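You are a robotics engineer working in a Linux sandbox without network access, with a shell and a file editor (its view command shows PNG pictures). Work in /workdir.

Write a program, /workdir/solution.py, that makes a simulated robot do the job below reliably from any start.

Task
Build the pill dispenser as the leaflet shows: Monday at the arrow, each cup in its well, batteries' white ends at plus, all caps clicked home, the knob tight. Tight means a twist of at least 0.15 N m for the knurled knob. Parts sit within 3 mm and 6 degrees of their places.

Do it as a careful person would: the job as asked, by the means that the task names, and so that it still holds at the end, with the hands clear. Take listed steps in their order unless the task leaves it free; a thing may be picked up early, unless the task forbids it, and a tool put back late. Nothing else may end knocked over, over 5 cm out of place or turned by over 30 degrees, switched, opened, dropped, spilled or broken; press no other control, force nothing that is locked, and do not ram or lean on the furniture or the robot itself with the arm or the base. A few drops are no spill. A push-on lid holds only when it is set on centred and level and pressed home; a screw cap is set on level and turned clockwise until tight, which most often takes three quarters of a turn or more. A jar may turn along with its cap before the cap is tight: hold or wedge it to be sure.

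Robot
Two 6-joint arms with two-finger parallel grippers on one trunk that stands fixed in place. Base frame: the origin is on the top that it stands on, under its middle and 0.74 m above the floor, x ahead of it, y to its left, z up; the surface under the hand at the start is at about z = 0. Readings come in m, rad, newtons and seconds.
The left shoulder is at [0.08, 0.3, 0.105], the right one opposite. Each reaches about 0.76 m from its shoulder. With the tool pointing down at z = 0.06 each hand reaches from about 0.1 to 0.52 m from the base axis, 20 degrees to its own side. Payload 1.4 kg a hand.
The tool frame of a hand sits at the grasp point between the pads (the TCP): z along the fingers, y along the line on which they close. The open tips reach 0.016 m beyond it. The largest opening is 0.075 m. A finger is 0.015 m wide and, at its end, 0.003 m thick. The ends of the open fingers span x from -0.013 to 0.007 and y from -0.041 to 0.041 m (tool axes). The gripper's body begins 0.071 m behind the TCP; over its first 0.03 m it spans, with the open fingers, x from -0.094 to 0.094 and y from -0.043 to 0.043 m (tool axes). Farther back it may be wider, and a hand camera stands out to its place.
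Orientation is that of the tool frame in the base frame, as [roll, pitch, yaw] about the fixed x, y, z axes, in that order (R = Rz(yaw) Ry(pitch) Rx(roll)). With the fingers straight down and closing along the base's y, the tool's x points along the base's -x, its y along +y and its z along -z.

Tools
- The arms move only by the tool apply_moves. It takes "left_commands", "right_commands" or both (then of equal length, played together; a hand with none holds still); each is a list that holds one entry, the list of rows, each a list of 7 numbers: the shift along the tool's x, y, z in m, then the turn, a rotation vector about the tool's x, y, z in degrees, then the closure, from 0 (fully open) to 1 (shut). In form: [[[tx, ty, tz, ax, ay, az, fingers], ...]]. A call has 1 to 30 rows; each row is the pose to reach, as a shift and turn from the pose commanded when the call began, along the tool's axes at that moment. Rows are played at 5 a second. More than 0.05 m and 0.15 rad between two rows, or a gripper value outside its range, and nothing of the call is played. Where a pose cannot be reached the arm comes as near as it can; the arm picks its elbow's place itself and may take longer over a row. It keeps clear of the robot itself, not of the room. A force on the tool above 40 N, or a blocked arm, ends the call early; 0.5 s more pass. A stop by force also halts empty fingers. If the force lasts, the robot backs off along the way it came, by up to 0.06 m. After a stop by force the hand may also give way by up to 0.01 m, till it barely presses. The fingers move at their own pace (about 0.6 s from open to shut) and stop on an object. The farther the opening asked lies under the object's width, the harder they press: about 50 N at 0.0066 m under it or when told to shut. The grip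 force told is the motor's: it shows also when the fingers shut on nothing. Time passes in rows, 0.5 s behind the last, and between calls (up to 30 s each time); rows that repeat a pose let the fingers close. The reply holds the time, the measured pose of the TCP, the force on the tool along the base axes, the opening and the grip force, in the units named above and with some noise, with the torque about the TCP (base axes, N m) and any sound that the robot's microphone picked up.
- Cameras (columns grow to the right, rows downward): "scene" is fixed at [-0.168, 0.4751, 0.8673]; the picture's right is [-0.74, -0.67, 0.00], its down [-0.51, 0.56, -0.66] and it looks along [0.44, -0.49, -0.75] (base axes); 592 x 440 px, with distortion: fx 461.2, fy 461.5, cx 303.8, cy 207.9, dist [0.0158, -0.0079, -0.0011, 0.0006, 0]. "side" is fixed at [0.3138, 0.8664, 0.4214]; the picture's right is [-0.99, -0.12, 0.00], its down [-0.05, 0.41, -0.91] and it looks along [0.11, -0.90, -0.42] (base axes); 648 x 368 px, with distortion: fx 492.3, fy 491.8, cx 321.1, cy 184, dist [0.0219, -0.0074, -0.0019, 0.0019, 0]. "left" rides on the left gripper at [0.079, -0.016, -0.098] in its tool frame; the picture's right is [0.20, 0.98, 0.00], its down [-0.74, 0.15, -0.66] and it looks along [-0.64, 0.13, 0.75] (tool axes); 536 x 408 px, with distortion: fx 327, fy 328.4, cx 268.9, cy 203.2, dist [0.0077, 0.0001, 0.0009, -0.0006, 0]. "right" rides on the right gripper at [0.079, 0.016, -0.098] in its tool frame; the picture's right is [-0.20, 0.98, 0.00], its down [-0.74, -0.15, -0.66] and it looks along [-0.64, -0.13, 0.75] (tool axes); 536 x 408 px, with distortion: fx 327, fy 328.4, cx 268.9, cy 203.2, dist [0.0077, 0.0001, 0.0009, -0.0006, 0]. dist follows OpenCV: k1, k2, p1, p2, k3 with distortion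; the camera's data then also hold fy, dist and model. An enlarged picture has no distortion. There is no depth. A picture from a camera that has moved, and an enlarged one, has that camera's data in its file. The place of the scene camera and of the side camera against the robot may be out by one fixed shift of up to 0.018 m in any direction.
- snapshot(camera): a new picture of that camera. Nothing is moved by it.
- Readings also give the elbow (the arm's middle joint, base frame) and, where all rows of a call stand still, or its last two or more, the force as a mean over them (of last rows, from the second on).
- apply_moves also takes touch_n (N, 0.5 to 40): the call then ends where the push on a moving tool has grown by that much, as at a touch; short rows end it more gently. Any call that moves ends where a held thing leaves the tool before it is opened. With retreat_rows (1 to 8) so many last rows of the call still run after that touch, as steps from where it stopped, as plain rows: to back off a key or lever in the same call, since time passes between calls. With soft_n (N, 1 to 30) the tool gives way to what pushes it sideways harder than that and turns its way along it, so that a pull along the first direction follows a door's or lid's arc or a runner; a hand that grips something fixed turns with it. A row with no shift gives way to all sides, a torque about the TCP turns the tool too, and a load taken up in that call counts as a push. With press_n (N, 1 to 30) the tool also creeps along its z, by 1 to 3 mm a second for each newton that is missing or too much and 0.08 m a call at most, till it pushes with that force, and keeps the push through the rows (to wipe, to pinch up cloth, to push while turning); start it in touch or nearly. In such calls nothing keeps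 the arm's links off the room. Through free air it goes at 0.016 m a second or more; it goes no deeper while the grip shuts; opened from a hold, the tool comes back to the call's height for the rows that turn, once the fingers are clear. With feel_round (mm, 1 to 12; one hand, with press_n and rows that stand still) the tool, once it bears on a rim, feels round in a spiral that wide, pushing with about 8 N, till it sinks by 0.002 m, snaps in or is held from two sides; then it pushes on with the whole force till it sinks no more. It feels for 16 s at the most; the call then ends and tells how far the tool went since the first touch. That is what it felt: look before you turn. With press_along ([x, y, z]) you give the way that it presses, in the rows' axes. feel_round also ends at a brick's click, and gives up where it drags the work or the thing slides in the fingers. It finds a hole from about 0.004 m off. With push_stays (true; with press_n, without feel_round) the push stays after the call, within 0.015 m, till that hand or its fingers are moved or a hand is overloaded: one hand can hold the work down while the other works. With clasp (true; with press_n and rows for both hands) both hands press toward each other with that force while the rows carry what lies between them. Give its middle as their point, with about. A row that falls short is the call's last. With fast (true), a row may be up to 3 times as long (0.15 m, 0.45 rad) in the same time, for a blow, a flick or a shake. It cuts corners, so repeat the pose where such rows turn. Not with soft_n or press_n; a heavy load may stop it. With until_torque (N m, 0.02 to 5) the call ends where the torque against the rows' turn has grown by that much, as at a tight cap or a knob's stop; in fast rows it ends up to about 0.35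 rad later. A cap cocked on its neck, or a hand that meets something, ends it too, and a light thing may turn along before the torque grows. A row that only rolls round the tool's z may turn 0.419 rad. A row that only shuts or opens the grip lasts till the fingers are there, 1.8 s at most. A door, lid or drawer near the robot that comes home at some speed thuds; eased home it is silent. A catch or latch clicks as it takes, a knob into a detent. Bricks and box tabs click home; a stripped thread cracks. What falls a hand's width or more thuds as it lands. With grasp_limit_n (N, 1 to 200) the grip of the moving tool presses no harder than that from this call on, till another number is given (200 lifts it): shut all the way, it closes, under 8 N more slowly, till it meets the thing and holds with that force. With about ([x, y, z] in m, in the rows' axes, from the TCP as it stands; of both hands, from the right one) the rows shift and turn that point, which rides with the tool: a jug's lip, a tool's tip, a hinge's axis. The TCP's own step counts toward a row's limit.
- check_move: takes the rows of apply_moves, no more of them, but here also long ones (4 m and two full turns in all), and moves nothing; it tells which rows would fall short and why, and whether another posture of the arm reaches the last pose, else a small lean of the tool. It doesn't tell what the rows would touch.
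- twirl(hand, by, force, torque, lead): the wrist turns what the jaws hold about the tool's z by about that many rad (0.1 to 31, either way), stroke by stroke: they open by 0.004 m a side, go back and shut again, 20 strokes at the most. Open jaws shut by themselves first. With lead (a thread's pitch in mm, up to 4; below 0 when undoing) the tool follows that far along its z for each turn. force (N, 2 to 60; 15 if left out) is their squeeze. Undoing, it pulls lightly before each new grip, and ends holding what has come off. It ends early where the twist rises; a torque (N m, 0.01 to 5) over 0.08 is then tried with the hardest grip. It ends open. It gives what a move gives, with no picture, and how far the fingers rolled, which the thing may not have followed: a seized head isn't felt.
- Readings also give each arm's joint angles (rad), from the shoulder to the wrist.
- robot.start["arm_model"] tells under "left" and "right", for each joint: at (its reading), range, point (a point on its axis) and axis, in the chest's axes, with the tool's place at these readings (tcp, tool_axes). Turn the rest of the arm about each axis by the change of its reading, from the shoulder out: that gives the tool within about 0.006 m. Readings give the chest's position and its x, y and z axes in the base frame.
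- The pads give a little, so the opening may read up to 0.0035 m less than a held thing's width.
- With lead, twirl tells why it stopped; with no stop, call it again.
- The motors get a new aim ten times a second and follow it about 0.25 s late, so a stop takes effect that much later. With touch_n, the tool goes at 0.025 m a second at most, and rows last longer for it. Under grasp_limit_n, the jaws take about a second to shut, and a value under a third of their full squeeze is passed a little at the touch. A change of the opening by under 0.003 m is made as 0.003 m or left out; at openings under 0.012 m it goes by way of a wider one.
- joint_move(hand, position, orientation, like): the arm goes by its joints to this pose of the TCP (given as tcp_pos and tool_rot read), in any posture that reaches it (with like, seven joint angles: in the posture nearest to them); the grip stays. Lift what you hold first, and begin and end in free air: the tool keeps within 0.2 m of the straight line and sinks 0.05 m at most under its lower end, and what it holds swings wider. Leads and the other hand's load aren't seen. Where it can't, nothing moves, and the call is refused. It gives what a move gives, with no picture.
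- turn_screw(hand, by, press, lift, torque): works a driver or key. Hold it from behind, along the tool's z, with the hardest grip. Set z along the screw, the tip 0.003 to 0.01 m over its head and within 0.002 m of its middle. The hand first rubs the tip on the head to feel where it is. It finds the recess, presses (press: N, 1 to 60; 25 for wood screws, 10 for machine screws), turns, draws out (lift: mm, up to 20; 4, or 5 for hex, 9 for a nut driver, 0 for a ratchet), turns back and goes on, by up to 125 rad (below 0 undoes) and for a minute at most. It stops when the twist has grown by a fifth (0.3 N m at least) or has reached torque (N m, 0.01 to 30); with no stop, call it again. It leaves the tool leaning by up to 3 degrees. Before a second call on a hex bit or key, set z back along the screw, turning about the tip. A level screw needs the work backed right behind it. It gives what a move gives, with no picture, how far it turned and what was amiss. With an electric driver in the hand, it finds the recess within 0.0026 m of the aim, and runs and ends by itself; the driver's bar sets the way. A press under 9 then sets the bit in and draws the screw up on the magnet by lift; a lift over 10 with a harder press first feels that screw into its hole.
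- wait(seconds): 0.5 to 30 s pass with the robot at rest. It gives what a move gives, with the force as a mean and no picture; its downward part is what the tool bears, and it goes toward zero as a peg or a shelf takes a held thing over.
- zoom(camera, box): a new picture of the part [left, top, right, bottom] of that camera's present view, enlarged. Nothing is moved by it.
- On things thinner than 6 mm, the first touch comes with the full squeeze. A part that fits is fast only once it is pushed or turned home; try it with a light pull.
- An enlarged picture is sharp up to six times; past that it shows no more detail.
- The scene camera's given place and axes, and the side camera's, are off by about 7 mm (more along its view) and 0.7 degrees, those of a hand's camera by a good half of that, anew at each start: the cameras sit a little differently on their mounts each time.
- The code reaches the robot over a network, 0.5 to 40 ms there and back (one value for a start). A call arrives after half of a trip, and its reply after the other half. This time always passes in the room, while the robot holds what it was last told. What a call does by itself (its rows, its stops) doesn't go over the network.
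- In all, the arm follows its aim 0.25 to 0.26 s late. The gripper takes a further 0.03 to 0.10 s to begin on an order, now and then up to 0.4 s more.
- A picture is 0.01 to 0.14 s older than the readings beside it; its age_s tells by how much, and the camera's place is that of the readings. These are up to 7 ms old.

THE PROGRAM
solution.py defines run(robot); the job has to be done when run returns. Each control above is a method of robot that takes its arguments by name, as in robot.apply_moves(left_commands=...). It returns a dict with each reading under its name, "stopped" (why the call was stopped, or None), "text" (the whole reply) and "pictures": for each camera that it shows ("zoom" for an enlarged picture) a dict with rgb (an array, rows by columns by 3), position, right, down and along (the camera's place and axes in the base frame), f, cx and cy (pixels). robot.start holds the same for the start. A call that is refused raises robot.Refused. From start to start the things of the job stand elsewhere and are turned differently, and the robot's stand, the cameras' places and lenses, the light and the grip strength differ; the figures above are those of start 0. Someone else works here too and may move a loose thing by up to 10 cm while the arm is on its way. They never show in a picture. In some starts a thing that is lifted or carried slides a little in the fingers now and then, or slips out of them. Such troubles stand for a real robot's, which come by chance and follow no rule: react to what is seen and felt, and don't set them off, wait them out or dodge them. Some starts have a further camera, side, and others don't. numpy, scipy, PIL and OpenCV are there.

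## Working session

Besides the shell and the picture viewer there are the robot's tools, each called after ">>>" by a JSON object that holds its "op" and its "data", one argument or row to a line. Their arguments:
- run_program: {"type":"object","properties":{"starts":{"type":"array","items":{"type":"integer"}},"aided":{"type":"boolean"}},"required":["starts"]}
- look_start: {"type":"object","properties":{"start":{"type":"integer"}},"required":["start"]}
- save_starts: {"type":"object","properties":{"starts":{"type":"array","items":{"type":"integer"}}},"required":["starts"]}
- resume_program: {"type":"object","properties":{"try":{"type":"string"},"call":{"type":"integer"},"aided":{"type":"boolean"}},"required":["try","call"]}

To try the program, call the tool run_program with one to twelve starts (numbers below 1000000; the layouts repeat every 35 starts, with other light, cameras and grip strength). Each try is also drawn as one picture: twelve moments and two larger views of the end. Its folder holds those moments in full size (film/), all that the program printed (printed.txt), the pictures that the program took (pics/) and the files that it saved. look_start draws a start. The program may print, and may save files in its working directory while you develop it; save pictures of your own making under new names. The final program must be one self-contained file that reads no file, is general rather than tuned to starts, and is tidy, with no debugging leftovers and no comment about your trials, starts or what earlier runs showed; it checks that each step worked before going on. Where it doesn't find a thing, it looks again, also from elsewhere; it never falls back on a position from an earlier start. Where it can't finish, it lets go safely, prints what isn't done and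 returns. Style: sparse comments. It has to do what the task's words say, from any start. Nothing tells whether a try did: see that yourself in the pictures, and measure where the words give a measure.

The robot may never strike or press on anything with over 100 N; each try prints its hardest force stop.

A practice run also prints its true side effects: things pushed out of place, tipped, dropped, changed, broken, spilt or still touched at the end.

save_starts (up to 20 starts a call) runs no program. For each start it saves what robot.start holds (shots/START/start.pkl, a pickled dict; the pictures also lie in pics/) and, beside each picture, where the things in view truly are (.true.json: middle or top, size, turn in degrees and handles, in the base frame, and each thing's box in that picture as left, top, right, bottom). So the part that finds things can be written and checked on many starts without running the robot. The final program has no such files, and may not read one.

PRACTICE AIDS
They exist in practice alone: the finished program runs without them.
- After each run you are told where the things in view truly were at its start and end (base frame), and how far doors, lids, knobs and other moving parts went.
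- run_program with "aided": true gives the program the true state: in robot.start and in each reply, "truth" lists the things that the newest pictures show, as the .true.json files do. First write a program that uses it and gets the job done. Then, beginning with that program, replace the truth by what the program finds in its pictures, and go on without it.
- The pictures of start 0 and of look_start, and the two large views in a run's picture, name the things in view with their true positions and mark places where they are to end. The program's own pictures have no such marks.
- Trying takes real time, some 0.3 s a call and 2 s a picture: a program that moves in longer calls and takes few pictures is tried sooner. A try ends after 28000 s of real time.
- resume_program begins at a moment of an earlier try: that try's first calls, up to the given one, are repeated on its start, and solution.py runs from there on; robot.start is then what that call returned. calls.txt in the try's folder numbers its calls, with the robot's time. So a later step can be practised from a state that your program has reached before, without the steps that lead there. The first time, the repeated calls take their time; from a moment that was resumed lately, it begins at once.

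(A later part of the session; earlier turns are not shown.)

>>> {"op": "run_program", "data": {
  "starts": [175,176,177,178,179,180,181,182,183,186,208,209]
}}

```text
start 175: the program ran to its end; ended at 1195 s after 1778 calls; force stops 0; side effects: none; picture: runs/045_start175/film.png
truly, at the start (base frame, m): dispenser base middle [0.36, -0.08, 0.05], turned -90.0 degrees; monday dose cup middle [0.221, -0.29, 0.016], turned 18.0 degrees; tuesday dose cup middle [0.146, -0.115, 0.016], turned -148.0 degrees; wednesday dose cup middle [0.205, -0.412, 0.016], turned 9.0 degrees; thursday dose cup middle [0.369, -0.247, 0.016], turned -166.0 degrees; friday dose cup middle [0.142, -0.291, 0.016], turned -119.0 degrees; saturday dose cup middle [0.316, -0.409, 0.016], turned -12.0 degrees; sunday dose cup middle [0.199, -0.237, 0.016], turned -107.0 degrees; cup wheel middle [0.415, 0.145, 0.015], turned -50.0 degrees; dispenser cover middle [0.493, -0.46, 0.029], turned -97.0 degrees; cover washer middle [0.447, -0.222, 0.013], turned -119.0 degrees; dispenser battery middle [0.179, 0.205, 0.007], turned -22.0 degrees; dispenser battery middle [0.573, 0.308, 0.007], turned -62.0 degrees; battery hatch middle [0.255, 0.165, 0.011], turned -90.0 degrees; alarm lens middle [0.295, 0.334, 0.012], turned -140.0 degrees; window lid middle [0.149, 0.037, 0.012], turned -173.0 degrees
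truly, at the end (base frame, m): dispenser base middle [0.361, -0.079, 0.05], turned -90.0 degrees; monday dose cup middle [0.345, -0.08, 0.05], turned 139.0 degrees; tuesday dose cup middle [0.367, -0.123, 0.05], turned -87.0 degrees; wednesday dose cup middle [0.414, -0.132, 0.05], turned 110.0 degrees; thursday dose cup middle [0.451, -0.102, 0.05], turned -106.0 degrees; friday dose cup middle [0.45, -0.054, 0.05], turned -158.0 degrees; saturday dose cup middle [0.412, -0.025, 0.05], turned 20.0 degrees; sunday dose cup middle [0.365, -0.037, 0.05], turned -46.0 degrees; cup wheel middle [0.4, -0.079, 0.045], turned -89.0 degrees; dispenser cover middle [0.394, -0.079, 0.057], turned -91.0 degrees; dispenser battery middle [0.25, -0.043, 0.037], turned -89.0 degrees; dispenser battery middle [0.279, -0.043, 0.037], turned -90.0 degrees; battery hatch middle [0.265, -0.043, 0.038], turned -90.0 degrees; alarm lens middle [0.279, -0.129, 0.04], turned 60.0 degrees; window lid middle [0.345, -0.079, 0.082], turned 89.0 degrees; knurled knob middle [0.401, -0.079, 0.098], turned -41.0 degrees

start 176: the program ran to its end; ended at 1053 s after 1601 calls; force stops 0; side effects: none; picture: runs/045_start176/film.png
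truly, at the start (base frame, m): dispenser base middle [0.349, 0.111, 0.05], turned -86.0 degrees; monday dose cup middle [0.316, -0.125, 0.016], turned -79.0 degrees; tuesday dose cup middle [0.13, -0.012, 0.016], turned 58.0 degrees; wednesday dose cup middle [0.217, -0.091, 0.016], turned -120.0 degrees; thursday dose cup middle [0.381, -0.035, 0.016], turned -106.0 degrees; friday dose cup middle [0.162, -0.098, 0.016], turned -84.0 degrees; saturday dose cup middle [0.221, -0.219, 0.016], turned 143.0 degrees; sunday dose cup middle [0.32, -0.057, 0.016], turned 101.0 degrees; cup wheel middle [0.407, 0.377, 0.015], turned -67.0 degrees; dispenser cover middle [0.521, -0.225, 0.029], turned -28.0 degrees; cover washer middle [0.458, -0.027, 0.013], turned -95.0 degrees; dispenser battery middle [0.14, 0.088, 0.007], turned 110.0 degrees; dispenser battery middle [0.181, 0.579, 0.007], turned 55.0 degrees; battery hatch middle [0.25, 0.386, 0.011], turned -12.0 degrees; alarm lens middle [0.172, 0.306, 0.012], turned -86.0 degrees; window lid middle [0.186, 0.485, 0.012], turned -72.0 degrees
truly, at the end (base frame, m): dispenser base middle [0.332, 0.186, 0.05], turned -84.0 degrees; monday dose cup middle [0.318, 0.183, 0.05], turned -103.0 degrees; tuesday dose cup middle [0.344, 0.143, 0.05], turned 105.0 degrees; wednesday dose cup middle [0.391, 0.138, 0.05], turned -112.0 degrees; thursday dose cup middle [0.425, 0.173, 0.05], turned -49.0 degrees; friday dose cup middle [0.419, 0.22, 0.05], turned -47.0 degrees; saturday dose cup middle [0.378, 0.245, 0.05], turned 179.0 degrees; sunday dose cup middle [0.332, 0.229, 0.05], turned 137.0 degrees; cup wheel middle [0.372, 0.19, 0.045], turned -83.0 degrees; dispenser cover middle [0.365, 0.189, 0.057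], turned -84.0 degrees; cover washer middle [0.372, 0.19, 0.087], turned -64.0 degrees; dispenser battery middle [0.219, 0.209, 0.037], turned -84.0 degrees; dispenser battery middle [0.248, 0.213, 0.037], turned -84.0 degrees; battery hatch middle [0.233, 0.211, 0.038], turned -84.0 degrees; alarm lens middle [0.256, 0.127, 0.04], turned 130.0 degrees; window lid middle [0.316, 0.184, 0.082], turned -84.0 degrees

start 177: the program ran to its end; ended at 1155 s after 1764 calls; force stops 0; side effects: none; picture: runs/045_start177/film.png
truly, at the start (base frame, m): dispenser base middle [0.362, 0.113, 0.05], turned -90.0 degrees; monday dose cup middle [0.362, -0.109, 0.016], turned -101.0 degrees; tuesday dose cup middle [0.191, -0.054, 0.016], turned -100.0 degrees; wednesday dose cup middle [0.232, -0.192, 0.016], turned 167.0 degrees; thursday dose cup middle [0.298, -0.089, 0.016], turned -97.0 degrees; friday dose cup middle [0.296, -0.179, 0.016], turned -127.0 degrees; saturday dose cup middle [0.24, -0.292, 0.016], turned -161.0 degrees; sunday dose cup middle [0.273, -0.015, 0.016], turned 24.0 degrees; cup wheel middle [0.405, 0.365, 0.015], turned -43.0 degrees; dispenser cover middle [0.512, -0.248, 0.029], turned 15.0 degrees; dispenser battery middle [0.125, 0.053, 0.007], turned -27.0 degrees; dispenser battery middle [0.132, -0.075, 0.007], turned 43.0 degrees; battery hatch middle [0.157, 0.159, 0.011], turned -123.0 degrees; alarm lens middle [0.09, 0.452, 0.012], turned -77.0 degrees; window lid middle [0.238, 0.314, 0.012], turned 14.0 degrees; knurled knob middle [0.475, 0.544, 0.01], turned -133.0 degrees
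truly, at the end (base frame, m): dispenser base middle [0.361, 0.114, 0.05], turned -90.0 degrees; monday dose cup middle [0.346, 0.114, 0.05], turned -79.0 degrees; tuesday dose cup middle [0.368, 0.07, 0.05], turned -69.0 degrees; wednesday dose cup middle [0.415, 0.061, 0.05], turned -92.0 degrees; thursday dose cup middle [0.453, 0.091, 0.05], turned -36.0 degrees; friday dose cup middle [0.452, 0.14, 0.05], turned 45.0 degrees; saturday dose cup middle [0.414, 0.169, 0.05], turned -49.0 degrees; sunday dose cup middle [0.366, 0.157, 0.05], turned 46.0 degrees; cup wheel middle [0.401, 0.114, 0.045], turned -89.0 degrees; dispenser cover middle [0.395, 0.114, 0.057], turned -90.0 degrees; dispenser battery middle [0.28, 0.15, 0.037], turned -90.0 degrees; dispenser battery middle [0.251, 0.15, 0.037], turned -90.0 degrees; battery hatch middle [0.265, 0.15, 0.038], turned -90.0 degrees; alarm lens middle [0.28, 0.064, 0.04], turned 24.0 degrees; window lid middle [0.346, 0.114, 0.082], turned 90.0 degrees; knurled knob middle [0.401, 0.114, 0.098], turned 135.0 degrees

start 178: the program ran to its end; ended at 1666 s after 1367 calls; force stops 0; side effects: none; picture: runs/045_start178/film.png
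truly, at the start (base frame, m): dispenser base middle [0.342, -0.369, 0.05], turned 89.0 degrees; monday dose cup middle [0.263, -0.61, 0.016], turned 76.0 degrees; tuesday dose cup middle [0.091, -0.458, 0.016], turned 46.0 degrees; wednesday dose cup middle [0.254, -0.714, 0.016], turned 46.0 degrees; thursday dose cup middle [0.362, -0.535, 0.016], turned -65.0 degrees; friday dose cup middle [0.1, -0.58, 0.016], turned -163.0 degrees; saturday dose cup middle [0.252, -0.785, 0.016], turned -138.0 degrees; sunday dose cup middle [0.26, -0.507, 0.016], turned -108.0 degrees; cup wheel middle [0.351, -0.154, 0.015], turned 93.0 degrees; dispenser cover middle [0.487, -0.748, 0.029], turned -93.0 degrees; cover washer middle [0.44, -0.544, 0.013], turned -103.0 degrees; dispenser battery middle [0.536, -0.047, 0.007], turned -150.0 degrees; dispenser battery middle [0.176, -0.013, 0.007], turned 104.0 degrees; battery hatch middle [0.067, -0.144, 0.011], turned -130.0 degrees; alarm lens middle [0.534, 0.027, 0.012], turned -67.0 degrees; window lid middle [0.267, 0.074, 0.012], turned 154.0 degrees
truly, at the end (base frame, m): dispenser base middle [0.342, -0.369, 0.05], turned 89.0 degrees; monday dose cup middle [0.263, -0.61, 0.016], turned 76.0 degrees; tuesday dose cup middle [0.091, -0.458, 0.016], turned 46.0 degrees; wednesday dose cup middle [0.254, -0.714, 0.016], turned 46.0 degrees; thursday dose cup middle [0.362, -0.535, 0.016], turned -65.0 degrees; friday dose cup middle [0.1, -0.58, 0.016], turned -163.0 degrees; saturday dose cup middle [0.252, -0.785, 0.016], turned -138.0 degrees; sunday dose cup middle [0.26, -0.507, 0.016], turned -108.0 degrees; cup wheel middle [0.351, -0.154, 0.015], turned 93.0 degrees; dispenser cover middle [0.487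, -0.748, 0.029], turned -93.0 degrees; cover washer middle [0.44, -0.544, 0.013], turned -103.0 degrees; dispenser battery middle [0.423, -0.407, 0.037], turned 89.0 degrees; dispenser battery middle [0.452, -0.407, 0.037], turned 89.0 degrees; battery hatch middle [0.056, -0.153, 0.032], turned -132.0 degrees; alarm lens middle [0.425, -0.321, 0.04], turned -168.0 degrees; peg board middle [0.235, 0.6, 0.009], turned -90.0 degrees
Gave up, as no grip reaches the battery hatch. Not done: fit the battery hatch, fit the cup wheel, fit the Wednesday cup, fit the Tuesday cup, fit the Monday cup, fit the Sunday cup, fit the Saturday cup, fit the Friday cup, fit the Thursday cup, fit the cover, fit the washer, fit the knob, tighten the knob, fit the window lid

start 179: the program ran to its end; ended at 1096 s after 1662 calls; force stops 0; side effects: none; picture: runs/045_start179/film.png
truly, at the start (base frame, m): dispenser base middle [0.36, 0.12, 0.05], turned -90.0 degrees; monday dose cup middle [0.399, -0.151, 0.016], turned 115.0 degrees; tuesday dose cup middle [0.134, 0.169, 0.016], turned 152.0 degrees; wednesday dose cup middle [0.284, -0.236, 0.016], turned -31.0 degrees; thursday dose cup middle [0.255, -0.017, 0.016], turned -100.0 degrees; friday dose cup middle [0.115, -0.005, 0.016], turned -83.0 degrees; saturday dose cup middle [0.204, -0.176, 0.016], turned -106.0 degrees; sunday dose cup middle [0.26, -0.071, 0.016], turned -124.0 degrees; cup wheel middle [0.398, 0.351, 0.015], turned -53.0 degrees; dispenser cover middle [0.56, -0.262, 0.029], turned 151.0 degrees; cover washer middle [0.481, -0.056, 0.013], turned -84.0 degrees; dispenser battery middle [0.14, 0.249, 0.007], turned 131.0 degrees; dispenser battery middle [0.225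, 0.29, 0.007], turned 146.0 degrees; battery hatch middle [0.106, 0.507, 0.011], turned 126.0 degrees; alarm lens middle [0.146, 0.421, 0.012], turned 109.0 degrees; window lid middle [0.34, 0.532, 0.012], turned 116.0 degrees
truly, at the end (base frame, m): dispenser base middle [0.314, 0.173, 0.05], turned -91.0 degrees; monday dose cup middle [0.299, 0.172, 0.05], turned 137.0 degrees; tuesday dose cup middle [0.32, 0.129, 0.05], turned 132.0 degrees; wednesday dose cup middle [0.366, 0.118, 0.05], turned 87.0 degrees; thursday dose cup middle [0.404, 0.147, 0.05], turned -36.0 degrees; friday dose cup middle [0.405, 0.196, 0.05], turned -3.0 degrees; saturday dose cup middle [0.367, 0.226, 0.05], turned -95.0 degrees; sunday dose cup middle [0.319, 0.215, 0.05], turned -32.0 degrees; cup wheel middle [0.354, 0.172, 0.045], turned -90.0 degrees; dispenser cover middle [0.348, 0.172, 0.057], turned -91.0 degrees; dispenser battery middle [0.204, 0.211, 0.037], turned -91.0 degrees; dispenser battery middle [0.233, 0.21, 0.037], turned -91.0 degrees; battery hatch middle [0.219, 0.211, 0.038], turned -91.0 degrees; alarm lens middle [0.231, 0.125, 0.04], turned 77.0 degrees; window lid middle [0.299, 0.173, 0.082], turned 89.0 degrees; knurled knob middle [0.354, 0.172, 0.098], turned 104.0 degrees

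start 180: the program ran to its end; ended at 1253 s after 1695 calls; force stops 0; side effects: none; picture: runs/045_start180/film.png
truly, at the start (base frame, m): dispenser base middle [0.339, -0.184, 0.05], turned -84.0 degrees; monday dose cup middle [0.236, -0.411, 0.016], turned -46.0 degrees; tuesday dose cup middle [0.146, -0.277, 0.016], turned -104.0 degrees; wednesday dose cup middle [0.128, -0.441, 0.016], turned -58.0 degrees; thursday dose cup middle [0.367, -0.369, 0.016], turned -87.0 degrees; friday dose cup middle [0.202, -0.355, 0.016], turned -11.0 degrees; saturday dose cup middle [0.287, -0.538, 0.016], turned -129.0 degrees; sunday dose cup middle [0.302, -0.353, 0.016], turned -91.0 degrees; cup wheel middle [0.398, 0.043, 0.015], turned 179.0 degrees; dispenser cover middle [0.466, -0.544, 0.029], turned 90.0 degrees; cover washer middle [0.434, -0.372, 0.013], turned -70.0 degrees; dispenser battery middle [0.255, 0.034, 0.007], turned 179.0 degrees; dispenser battery middle [0.089, 0.118, 0.007], turned -154.0 degrees; battery hatch middle [0.118, -0.071, 0.011], turned 162.0 degrees; alarm lens middle [0.321, 0.179, 0.012], turned -36.0 degrees; window lid middle [0.312, 0.283, 0.012], turned -122.0 degrees
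truly, at the end (base frame, m): dispenser base middle [0.34, -0.184, 0.05], turned -84.0 degrees; monday dose cup middle [0.325, -0.185, 0.05], turned 71.0 degrees; tuesday dose cup middle [0.35, -0.226, 0.05], turned 50.0 degrees; wednesday dose cup middle [0.397, -0.232, 0.05], turned -52.0 degrees; thursday dose cup middle [0.432, -0.198, 0.05], turned -91.0 degrees; friday dose cup middle [0.427, -0.15, 0.05], turned 84.0 degrees; saturday dose cup middle [0.387, -0.124, 0.05], turned -52.0 degrees; sunday dose cup middle [0.341, -0.14, 0.05], turned -55.0 degrees; cup wheel middle [0.379, -0.18, 0.045], turned -84.0 degrees; dispenser cover middle [0.373, -0.18, 0.057], turned -83.0 degrees; cover washer middle [0.379, -0.179, 0.087], turned -50.0 degrees; dispenser battery middle [0.226, -0.16, 0.037], turned -84.0 degrees; dispenser battery middle [0.255, -0.157, 0.037], turned -83.0 degrees; battery hatch middle [0.24, -0.158, 0.038], turned 96.0 degrees; alarm lens middle [0.264, -0.242, 0.04], turned -10.0 degrees; window lid middle [0.324, -0.186, 0.082], turned -173.0 degrees

start 181: the program ran to its end; ended at 1075 s after 1655 calls; force stops 0; side effects: none; picture: runs/045_start181/film.png
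truly, at the start (base frame, m): dispenser base middle [0.36, -0.072, 0.05], turned -92.0 degrees; monday dose cup middle [0.338, -0.351, 0.016], turned -166.0 degrees; tuesday dose cup middle [0.221, -0.295, 0.016], turned 70.0 degrees; wednesday dose cup middle [0.231, -0.476, 0.016], turned 87.0 degrees; thursday dose cup middle [0.374, -0.247, 0.016], turned -80.0 degrees; friday dose cup middle [0.247, -0.385, 0.016], turned 27.0 degrees; saturday dose cup middle [0.354, -0.453, 0.016], turned 174.0 degrees; sunday dose cup middle [0.306, -0.255, 0.016], turned 98.0 degrees; cup wheel middle [0.372, 0.155, 0.015], turned -103.0 degrees; dispenser cover middle [0.536, -0.395, 0.029], turned 109.0 degrees; cover washer middle [0.451, -0.216, 0.013], turned -92.0 degrees; dispenser battery middle [0.228, 0.089, 0.007], turned -178.0 degrees; dispenser battery middle [0.183, -0.145, 0.007], turned 123.0 degrees; battery hatch middle [0.131, 0.016, 0.011], turned -97.0 degrees; alarm lens middle [0.143, 0.256, 0.012], turned -46.0 degrees; window lid middle [0.125, 0.163, 0.012], turned -27.0 degrees
truly, at the end (base frame, m): dispenser base middle [0.361, -0.07, 0.05], turned -91.0 degrees; monday dose cup middle [0.346, -0.068, 0.05], turned -89.0 degrees; tuesday dose cup middle [0.364, -0.113, 0.05], turned 97.0 degrees; wednesday dose cup middle [0.412, -0.126, 0.05], turned 53.0 degrees; thursday dose cup middle [0.45, -0.098, 0.05], turned -21.0 degrees; friday dose cup middle [0.453, -0.05, 0.05], turned 94.0 degrees; saturday dose cup middle [0.417, -0.018, 0.05], turned -119.0 degrees; sunday dose cup middle [0.369, -0.026, 0.05], turned 125.0 degrees; cup wheel middle [0.401, -0.071, 0.045], turned -93.0 degrees; dispenser cover middle [0.395, -0.071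, 0.057], turned -91.0 degrees; cover washer middle [0.401, -0.071, 0.087], turned -62.0 degrees; dispenser battery middle [0.252, -0.032, 0.037], turned -92.0 degrees; dispenser battery middle [0.281, -0.033, 0.037], turned -91.0 degrees; battery hatch middle [0.266, -0.032, 0.038], turned -91.0 degrees; alarm lens middle [0.279, -0.119, 0.04], turned -18.0 degrees; window lid middle [0.345, -0.07, 0.082], turned 179.0 degrees

start 182: the program ran to its end; ended at 1198 s after 1989 calls; force stops 0; side effects: none; picture: runs/045_start182/film.png
truly, at the start (base frame, m): dispenser base middle [0.357, 0.119, 0.05], turned -89.0 degrees; monday dose cup middle [0.238, -0.022, 0.016], turned -75.0 degrees; tuesday dose cup middle [0.106, 0.137, 0.016], turned 148.0 degrees; wednesday dose cup middle [0.147, -0.203, 0.016], turned -72.0 degrees; thursday dose cup middle [0.379, -0.032, 0.016], turned -97.0 degrees; friday dose cup middle [0.177, -0.072, 0.016], turned -55.0 degrees; saturday dose cup middle [0.322, -0.244, 0.016], turned 93.0 degrees; sunday dose cup middle [0.299, -0.054, 0.016], turned 74.0 degrees; cup wheel middle [0.415, 0.345, 0.015], turned -50.0 degrees; dispenser cover middle [0.491, -0.209, 0.029], turned -80.0 degrees; cover washer middle [0.453, -0.056, 0.013], turned -73.0 degrees; dispenser battery middle [0.127, 0.464, 0.007], turned -128.0 degrees; dispenser battery middle [0.115, 0.208, 0.007], turned -74.0 degrees; battery hatch middle [0.304, 0.535, 0.011], turned 45.0 degrees; alarm lens middle [0.426, 0.605, 0.012], turned -171.0 degrees; window lid middle [0.197, 0.384, 0.012], turned 15.0 degrees
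truly, at the end (base frame, m): dispenser base middle [0.357, 0.119, 0.05], turned -89.0 degrees; monday dose cup middle [0.342, 0.119, 0.05], turned -35.0 degrees; tuesday dose cup middle [0.362, 0.076, 0.05], turned 86.0 degrees; wednesday dose cup middle [0.409, 0.065, 0.05], turned -143.0 degrees; thursday dose cup middle [0.448, 0.095, 0.05], turned -76.0 degrees; friday dose cup middle [0.449, 0.143, 0.05], turned -5.0 degrees; saturday dose cup middle [0.41, 0.173, 0.05], turned 163.0 degrees; sunday dose cup middle [0.363, 0.163, 0.05], turned 156.0 degrees; cup wheel middle [0.397, 0.119, 0.045], turned -90.0 degrees; dispenser cover middle [0.391, 0.119, 0.057], turned -90.0 degrees; dispenser battery middle [0.246, 0.154, 0.037], turned -89.0 degrees; dispenser battery middle [0.275, 0.154, 0.037], turned -90.0 degrees; battery hatch middle [0.261, 0.154, 0.038], turned -89.0 degrees; alarm lens middle [0.275, 0.068, 0.04], turned -41.0 degrees; window lid middle [0.341, 0.119, 0.082], turned -90.0 degrees; knurled knob middle [0.397, 0.119, 0.098], turned 175.0 degrees

start 183: the program ran to its end; ended at 1093 s after 1617 calls; force stops 0; side effects: none; picture: runs/045_start183/film.png
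truly, at the start (base frame, m): dispenser base middle [0.36, 0.12, 0.05], turned -90.0 degrees; monday dose cup middle [0.251, -0.086, 0.016], turned -9.0 degrees; tuesday dose cup middle [0.303, -0.072, 0.016], turned 85.0 degrees; wednesday dose cup middle [0.347, -0.226, 0.016], turned -122.0 degrees; thursday dose cup middle [0.408, -0.096, 0.016], turned 44.0 degrees; friday dose cup middle [0.144, -0.082, 0.016], turned -164.0 degrees; saturday dose cup middle [0.29, -0.166, 0.016], turned 48.0 degrees; sunday dose cup middle [0.364, -0.005, 0.016], turned -84.0 degrees; cup wheel middle [0.399, 0.342, 0.015], turned -50.0 degrees; dispenser cover middle [0.506, -0.253, 0.029], turned -23.0 degrees; cover washer middle [0.474, -0.03, 0.013], turned -85.0 degrees; dispenser battery middle [0.29, 0.527, 0.007], turned 65.0 degrees; dispenser battery middle [0.142, 0.042, 0.007], turned 173.0 degrees; battery hatch middle [0.21, 0.353, 0.011], turned -30.0 degrees; alarm lens middle [0.13, 0.483, 0.012], turned -79.0 degrees; window lid middle [0.136, 0.152, 0.012], turned 43.0 degrees
truly, at the end (base frame, m): dispenser base middle [0.36, 0.12, 0.05], turned -90.0 degrees; monday dose cup middle [0.345, 0.12, 0.05], turned 20.0 degrees; tuesday dose cup middle [0.366, 0.077, 0.05], turned 128.0 degrees; wednesday dose cup middle [0.412, 0.066, 0.05], turned -12.0 degrees; thursday dose cup middle [0.45, 0.095, 0.05], turned 54.0 degrees; friday dose cup middle [0.45, 0.144, 0.05], turned -53.0 degrees; saturday dose cup middle [0.412, 0.174, 0.05], turned 9.0 degrees; sunday dose cup middle [0.366, 0.163, 0.05], turned 28.0 degrees; cup wheel middle [0.4, 0.12, 0.045], turned -90.0 degrees; dispenser cover middle [0.394, 0.12, 0.057], turned -89.0 degrees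; dispenser battery middle [0.279, 0.156, 0.037], turned -90.0 degrees; dispenser battery middle [0.249, 0.156, 0.037], turned -90.0 degrees; battery hatch middle [0.264, 0.156, 0.038], turned -90.0 degrees; alarm lens middle [0.278, 0.07, 0.04], turned 141.0 degrees; window lid middle [0.345, 0.12, 0.082], turned -179.0 degrees; knurled knob middle [0.4, 0.12, 0.098], turned 153.0 degrees

start 186: the program ran to its end; ended at 1111 s after 1671 calls; force stops 0; side effects: none; picture: runs/045_start186/film.png
truly, at the start (base frame, m): dispenser base middle [0.36, -0.386, 0.05], turned -90.0 degrees; monday dose cup middle [0.305, -0.627, 0.016], turned -55.0 degrees; tuesday dose cup middle [0.129, -0.434, 0.016], turned 179.0 degrees; wednesday dose cup middle [0.26, -0.7, 0.016], turned 7.0 degrees; thursday dose cup middle [0.377, -0.539, 0.016], turned -105.0 degrees; friday dose cup middle [0.089, -0.553, 0.016], turned 2.0 degrees; saturday dose cup middle [0.36, -0.708, 0.016], turned 177.0 degrees; sunday dose cup middle [0.361, -0.6, 0.016], turned -74.0 degrees; cup wheel middle [0.39, -0.145, 0.015], turned -32.0 degrees; dispenser cover middle [0.516, -0.699, 0.029], turned 100.0 degrees; cover washer middle [0.452, -0.526, 0.013], turned -89.0 degrees; dispenser battery middle [0.147, -0.305, 0.007], turned -45.0 degrees; dispenser battery middle [0.174, -0.418, 0.007], turned -90.0 degrees; battery hatch middle [0.069, -0.135, 0.011], turned 117.0 degrees; alarm lens middle [0.517, 0.042, 0.012], turned 155.0 degrees; knurled knob middle [0.585, 0.035, 0.01], turned -19.0 degrees
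truly, at the end (base frame, m): dispenser base middle [0.361, -0.386, 0.05], turned -91.0 degrees; monday dose cup middle [0.345, -0.385, 0.05], turned -65.0 degrees; tuesday dose cup middle [0.365, -0.429, 0.05], turned 167.0 degrees; wednesday dose cup middle [0.412, -0.441, 0.05], turned 45.0 degrees; thursday dose cup middle [0.451, -0.412, 0.05], turned -68.0 degrees; friday dose cup middle [0.451, -0.364, 0.05], turned 90.0 degrees; saturday dose cup middle [0.414, -0.333, 0.05], turned -134.0 degrees; sunday dose cup middle [0.367, -0.343, 0.05], turned 25.0 degrees; cup wheel middle [0.401, -0.387, 0.045], turned -91.0 degrees; dispenser cover middle [0.394, -0.386, 0.057], turned -90.0 degrees; cover washer middle [0.4, -0.386, 0.087], turned -61.0 degrees; dispenser battery middle [0.25, -0.349, 0.037], turned -90.0 degrees; dispenser battery middle [0.279, -0.35, 0.037], turned -90.0 degrees; battery hatch middle [0.265, -0.349, 0.038], turned -91.0 degrees; alarm lens middle [0.278, -0.435, 0.04], turned 14.0 degrees; window lid middle [0.345, -0.386, 0.082], turned -90.0 degrees

start 208: the program ran to its end; ended at 1186 s after 1696 calls; force stops 0; side effects: none; picture: runs/045_start208/film.png
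truly, at the start (base frame, m): dispenser base middle [0.373, -0.272, 0.05], turned -91.0 degrees; monday dose cup middle [0.214, -0.523, 0.016], turned -80.0 degrees; tuesday dose cup middle [0.142, -0.336, 0.016], turned 167.0 degrees; wednesday dose cup middle [0.029, -0.463, 0.016], turned 33.0 degrees; thursday dose cup middle [0.281, -0.466, 0.016], turned -65.0 degrees; friday dose cup middle [0.299, -0.545, 0.016], turned 177.0 degrees; saturday dose cup middle [0.189, -0.601, 0.016], turned -52.0 degrees; sunday dose cup middle [0.324, -0.409, 0.016], turned -20.0 degrees; cup wheel middle [0.38, -0.064, 0.015], turned -179.0 degrees; dispenser cover middle [0.488, -0.629, 0.029], turned -46.0 degrees; cover washer middle [0.453, -0.418, 0.013], turned -121.0 degrees; dispenser battery middle [0.181, -0.26, 0.007], turned 78.0 degrees; dispenser battery middle [0.108, 0.052, 0.007], turned -116.0 degrees; battery hatch middle [0.162, -0.113, 0.011], turned -127.0 degrees; alarm lens middle [0.179, 0.152, 0.012], turned -64.0 degrees; window lid middle [0.498, 0.169, 0.012], turned -100.0 degrees
truly, at the end (base frame, m): dispenser base middle [0.372, -0.272, 0.05], turned -91.0 degrees; monday dose cup middle [0.357, -0.272, 0.05], turned 20.0 degrees; tuesday dose cup middle [0.377, -0.316, 0.05], turned 116.0 degrees; wednesday dose cup middle [0.424, -0.326, 0.05], turned 84.0 degrees; thursday dose cup middle [0.462, -0.297, 0.05], turned 4.0 degrees; friday dose cup middle [0.462, -0.248, 0.05], turned -119.0 degrees; saturday dose cup middle [0.425, -0.219, 0.05], turned 25.0 degrees; sunday dose cup middle [0.378, -0.229, 0.05], turned -1.0 degrees; cup wheel middle [0.412, -0.273, 0.045], turned -90.0 degrees; dispenser cover middle [0.406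, -0.273, 0.057], turned -90.0 degrees; dispenser battery middle [0.291, -0.236, 0.037], turned -91.0 degrees; battery hatch middle [0.276, -0.235, 0.038], turned -91.0 degrees; alarm lens middle [0.289, -0.322, 0.04], turned -144.0 degrees; window lid middle [0.357, -0.273, 0.082], turned -180.0 degrees; knurled knob middle [0.412, -0.273, 0.098], turned -147.0 degrees; worn walker wheel middle [0.247, 0.477, 0.017], turned -70.0 degrees

start 209: the program ran to its end; ended at 1037 s after 1586 calls; force stops 0; side effects: none; picture: runs/045_start209/film.png
truly, at the start (base frame, m): dispenser base middle [0.366, 0.095, 0.05], turned -95.0 degrees; monday dose cup middle [0.3, -0.133, 0.016], turned -26.0 degrees; tuesday dose cup middle [0.221, -0.205, 0.016], turned 110.0 degrees; wednesday dose cup middle [0.365, -0.271, 0.016], turned 161.0 degrees; thursday dose cup middle [0.381, -0.078, 0.016], turned -105.0 degrees; friday dose cup middle [0.257, -0.042, 0.016], turned 99.0 degrees; saturday dose cup middle [0.285, -0.236, 0.016], turned -87.0 degrees; sunday dose cup middle [0.319, -0.057, 0.016], turned 18.0 degrees; cup wheel middle [0.364, 0.312, 0.015], turned -83.0 degrees; dispenser cover middle [0.531, -0.267, 0.029], turned 121.0 degrees; cover washer middle [0.466, -0.059, 0.013], turned -111.0 degrees; dispenser battery middle [0.219, 0.451, 0.007], turned -143.0 degrees; dispenser battery middle [0.236, 0.545, 0.007], turned 137.0 degrees; battery hatch middle [0.163, -0.025, 0.011], turned 64.0 degrees; alarm lens middle [0.201, 0.35, 0.012], turned 160.0 degrees; window lid middle [0.541, 0.442, 0.012], turned 5.0 degrees
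truly, at the end (base frame, m): dispenser base middle [0.366, 0.095, 0.05], turned -94.0 degrees; monday dose cup middle [0.351, 0.096, 0.05], turned -1.0 degrees; tuesday dose cup middle [0.368, 0.052, 0.05], turned -155.0 degrees; wednesday dose cup middle [0.413, 0.037, 0.05], turned -84.0 degrees; thursday dose cup middle [0.454, 0.063, 0.05], turned -69.0 degrees; friday dose cup middle [0.458, 0.111, 0.05], turned 145.0 degrees; saturday dose cup middle [0.423, 0.144, 0.05], turned 4.0 degrees; sunday dose cup middle [0.376, 0.138, 0.05], turned 65.0 degrees; cup wheel middle [0.406, 0.092, 0.045], turned -95.0 degrees; dispenser cover middle [0.4, 0.092, 0.057], turned -94.0 degrees; dispenser battery middle [0.259, 0.139, 0.037], turned -94.0 degrees; dispenser battery middle [0.287, 0.137, 0.037], turned -94.0 degrees; battery hatch middle [0.273, 0.138, 0.038], turned 86.0 degrees; alarm lens middle [0.281, 0.051, 0.04], turned 46.0 degrees; window lid middle [0.351, 0.096, 0.082], turned -4.0 degrees; knurled knob middle [0.406, 0.092, 0.098], turned -72.0 degrees
```

View /workdir/runs/045_start178/film.png

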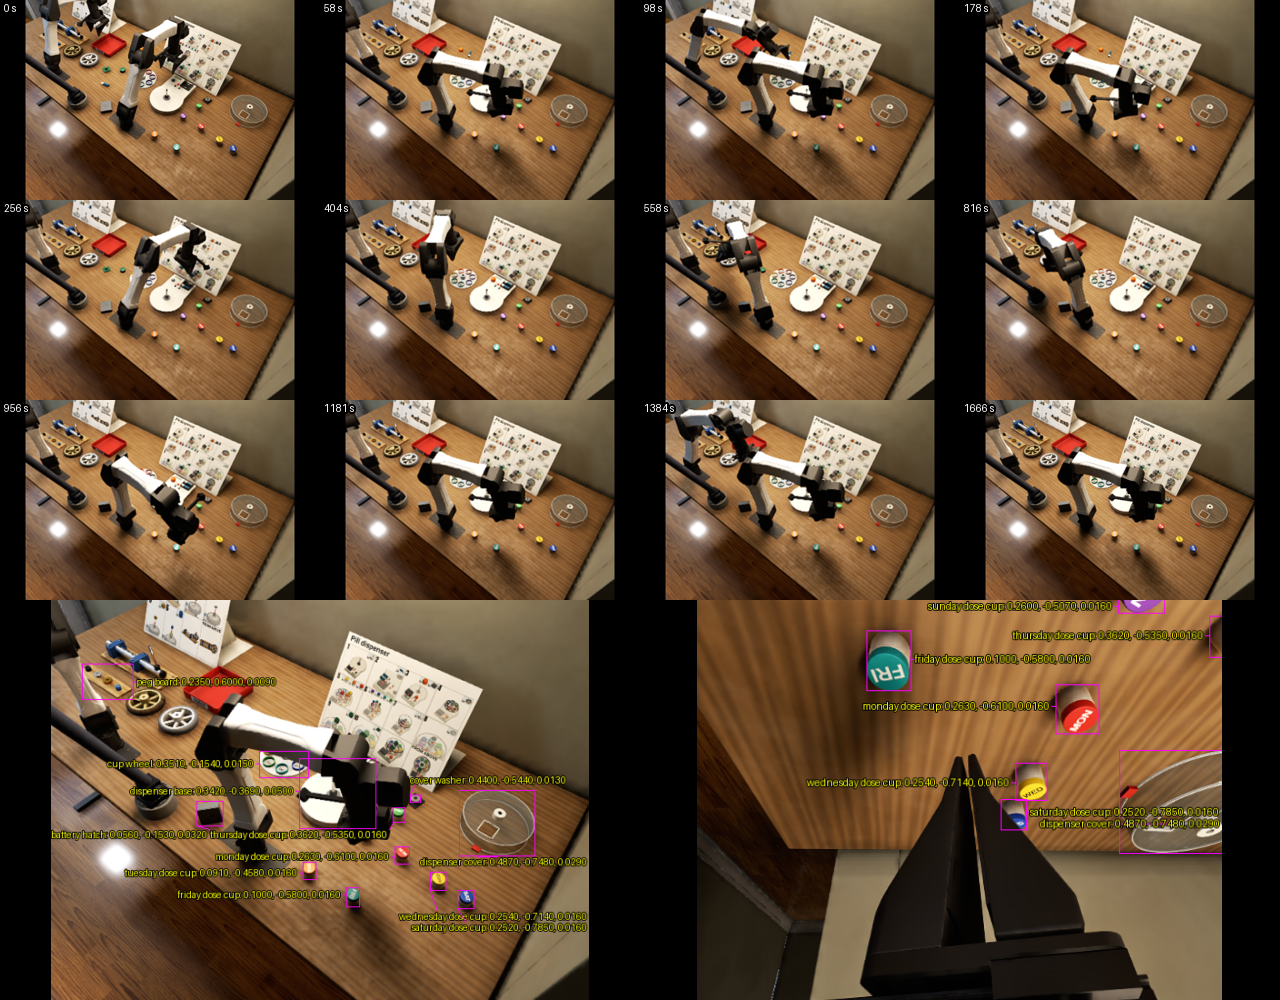

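```bash
cd /workdir; ls runs/045_start178; ls runs/045_start178/pics | wc -l; ls runs/045_start178/film; cat runs/045_start178/printed.txt; sed -n 1,5p runs/045_start178/calls.txt; ls -d runs/*start{3,38,73,108,143}
```

```text
calls.txt
film
film.png
pics
printed.txt
solution.py
526
00_0s.png
01_58s.png
02_98s.png
03_178s.png
04_256s.png
05_404s.png
06_558s.png
07_816s.png
08_956s.png
09_1181s.png
10_1384s.png
11_1666s.png
Gave up, as no grip reaches the battery hatch. Not done: fit the battery hatch, fit the cup wheel, fit the Wednesday cup, fit the Tuesday cup, fit the Monday cup, fit the Sunday cup, fit the Saturday cup, fit the Friday cup, fit the Thursday cup, fit the cover, fit the washer, fit the knob, tighten the knob, fit the window lid
1 0.1 s zoom
2 0.5 s check_move
3 0.5 s check_move
4 3.6 s apply_moves
5 3.6 s check_move
runs/017_start3
runs/018_start3
runs/019_start3
runs/032_start38
runs/033_start38
runs/041_start143
runs/044_start38ls: cannot access 'runs/*start73': No such file or directory
ls: cannot access 'runs/*start108': No such file or directory
```

```bash
cd /workdir && awk '$2>=290 && $2<=420' runs/045_start178/calls.txt | grep -v check_move | head -150; ls runs/045_start178/pics | head -200 | tail -120 | tr '\n' ' '
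```

```text
328 290.5 s apply_moves
331 294.1 s apply_moves
332 294.1 s zoom
333 294.1 s zoom
335 295.4 s apply_moves
337 296.4 s apply_moves
339 297.4 s apply_moves
341 298.1 s apply_moves
343 298.8 s apply_moves
345 299.5 s apply_moves
346 299.5 s zoom
347 299.6 s zoom
349 300.7 s apply_moves
351 301.4 s apply_moves
353 302.1 s apply_moves
355 302.9 s apply_moves
357 303.6 s apply_moves
359 304.5 s apply_moves
361 305.2 s apply_moves
362 305.2 s zoom
363 305.2 s zoom
365 307.5 s apply_moves
367 308.6 s apply_moves
369 310.5 s apply_moves
371 311.6 s apply_moves
373 312.3 s apply_moves
374 313.2 s apply_moves
376 315.0 s apply_moves
381 321.7 s apply_moves
382 321.7 s zoom
384 322.5 s apply_moves
386 323.4 s apply_moves
388 324.3 s apply_moves
390 325.0 s apply_moves
392 325.8 s apply_moves
394 326.5 s apply_moves
395 326.5 s zoom
397 327.3 s apply_moves
399 328.8 s apply_moves
402 335.2 s apply_moves
405 339.9 s apply_moves
406 339.9 s zoom
409 344.8 s apply_moves
410 344.8 s zoom
413 350.0 s apply_moves
416 353.5 s apply_moves
417 353.6 s zoom
420 357.3 s apply_moves
421 357.3 s zoom
424 360.7 s apply_moves
425 360.7 s zoom
428 363.1 s apply_moves
429 363.1 s zoom
432 368.0 s apply_moves
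433 368.0 s zoom
436 373.4 s apply_moves
437 373.4 s zoom
440 377.4 s apply_moves
443 383.4 s apply_moves
444 383.4 s zoom
447 389.9 s apply_moves
450 393.5 s apply_moves
451 393.5 s zoom
454 400.1 s apply_moves
456 401.0 s apply_moves
457 401.0 s zoom
460 404.0 s apply_moves
461 404.0 s zoom
464 407.3 s apply_moves
465 407.3 s zoom
468 411.8 s apply_moves
469 411.9 s zoom
474 417.6 s apply_moves
475 417.6 s zoom
478 419.8 s apply_moves
479 419.8 s zoom
1082_zoom.json 1082_zoom.png 1091_zoom.json 1091_zoom.png 109_zoom.json 109_zoom.png 1100_zoom.json 1100_zoom.png 1105_zoom.json 1105_zoom.png 1109_zoom.json 1109_zoom.png 1113_zoom.json 1113_zoom.png 1117_zoom.json 1117_zoom.png 1121_zoom.json 1121_zoom.png 1128_zoom.json 1128_zoom.png 1135_zoom.json 1135_zoom.png 1139_zoom.json 1139_zoom.png 1146_zoom.json 1146_zoom.png 1150_zoom.json 1150_zoom.png 1154_zoom.json 1154_zoom.png 1158_zoom.json 1158_zoom.png 1162_zoom.json 1162_zoom.png 1166_zoom.json 1166_zoom.png 1170_zoom.json 1170_zoom.png 1175_zoom.json 1175_zoom.png 1179_zoom.json 1179_zoom.png 1183_zoom.json 1183_zoom.png 1187_zoom.json 1187_zoom.png 118_zoom.json 118_zoom.png 1191_zoom.json 1191_zoom.png 1195_zoom.json 1195_zoom.png 1199_zoom.json 1199_zoom.png 1203_zoom.json 1203_zoom.png 1207_zoom.json 1207_zoom.png 1211_zoom.json 1211_zoom.png 1217_zoom.json 1217_zoom.png 1225_zoom.json 1225_zoom.png 1229_zoom.json 1229_zoom.png 1236_zoom.json 1236_zoom.png 123_zoom.json 123_zoom.png 1240_zoom.json 1240_zoom.png 1244_zoom.json 1244_zoom.png 1250_zoom.json 1250_zoom.png 1257_zoom.json 1257_zoom.png 1261_zoom.json 1261_zoom.png 1269_zoom.json 1269_zoom.png 1273_zoom.json 1273_zoom.png 1277_zoom.json 1277_zoom.png 1282_zoom.json 1282_zoom.png 128_zoom.json 128_zoom.png 1290_zoom.json 1290_zoom.png 1298_zoom.json 1298_zoom.png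 1302_zoom.json 1302_zoom.png 1306_zoom.json 1306_zoom.png 1310_zoom.json 1310_zoom.png 1314_zoom.json 1314_zoom.png 1318_zoom.json 1318_zoom.png 1322_zoom.json 1322_zoom.png 1326_zoom.json 1326_zoom.png 132_zoom.json 132_zoom.png 1331_zoom.json 1331_zoom.png 1337_zoom.json 1337_zoom.png 1341_zoom.json 1341_zoom.png 1345_zoom.json 1345_zoom.png 1349_zoom.json 1349_zoom.png 
```

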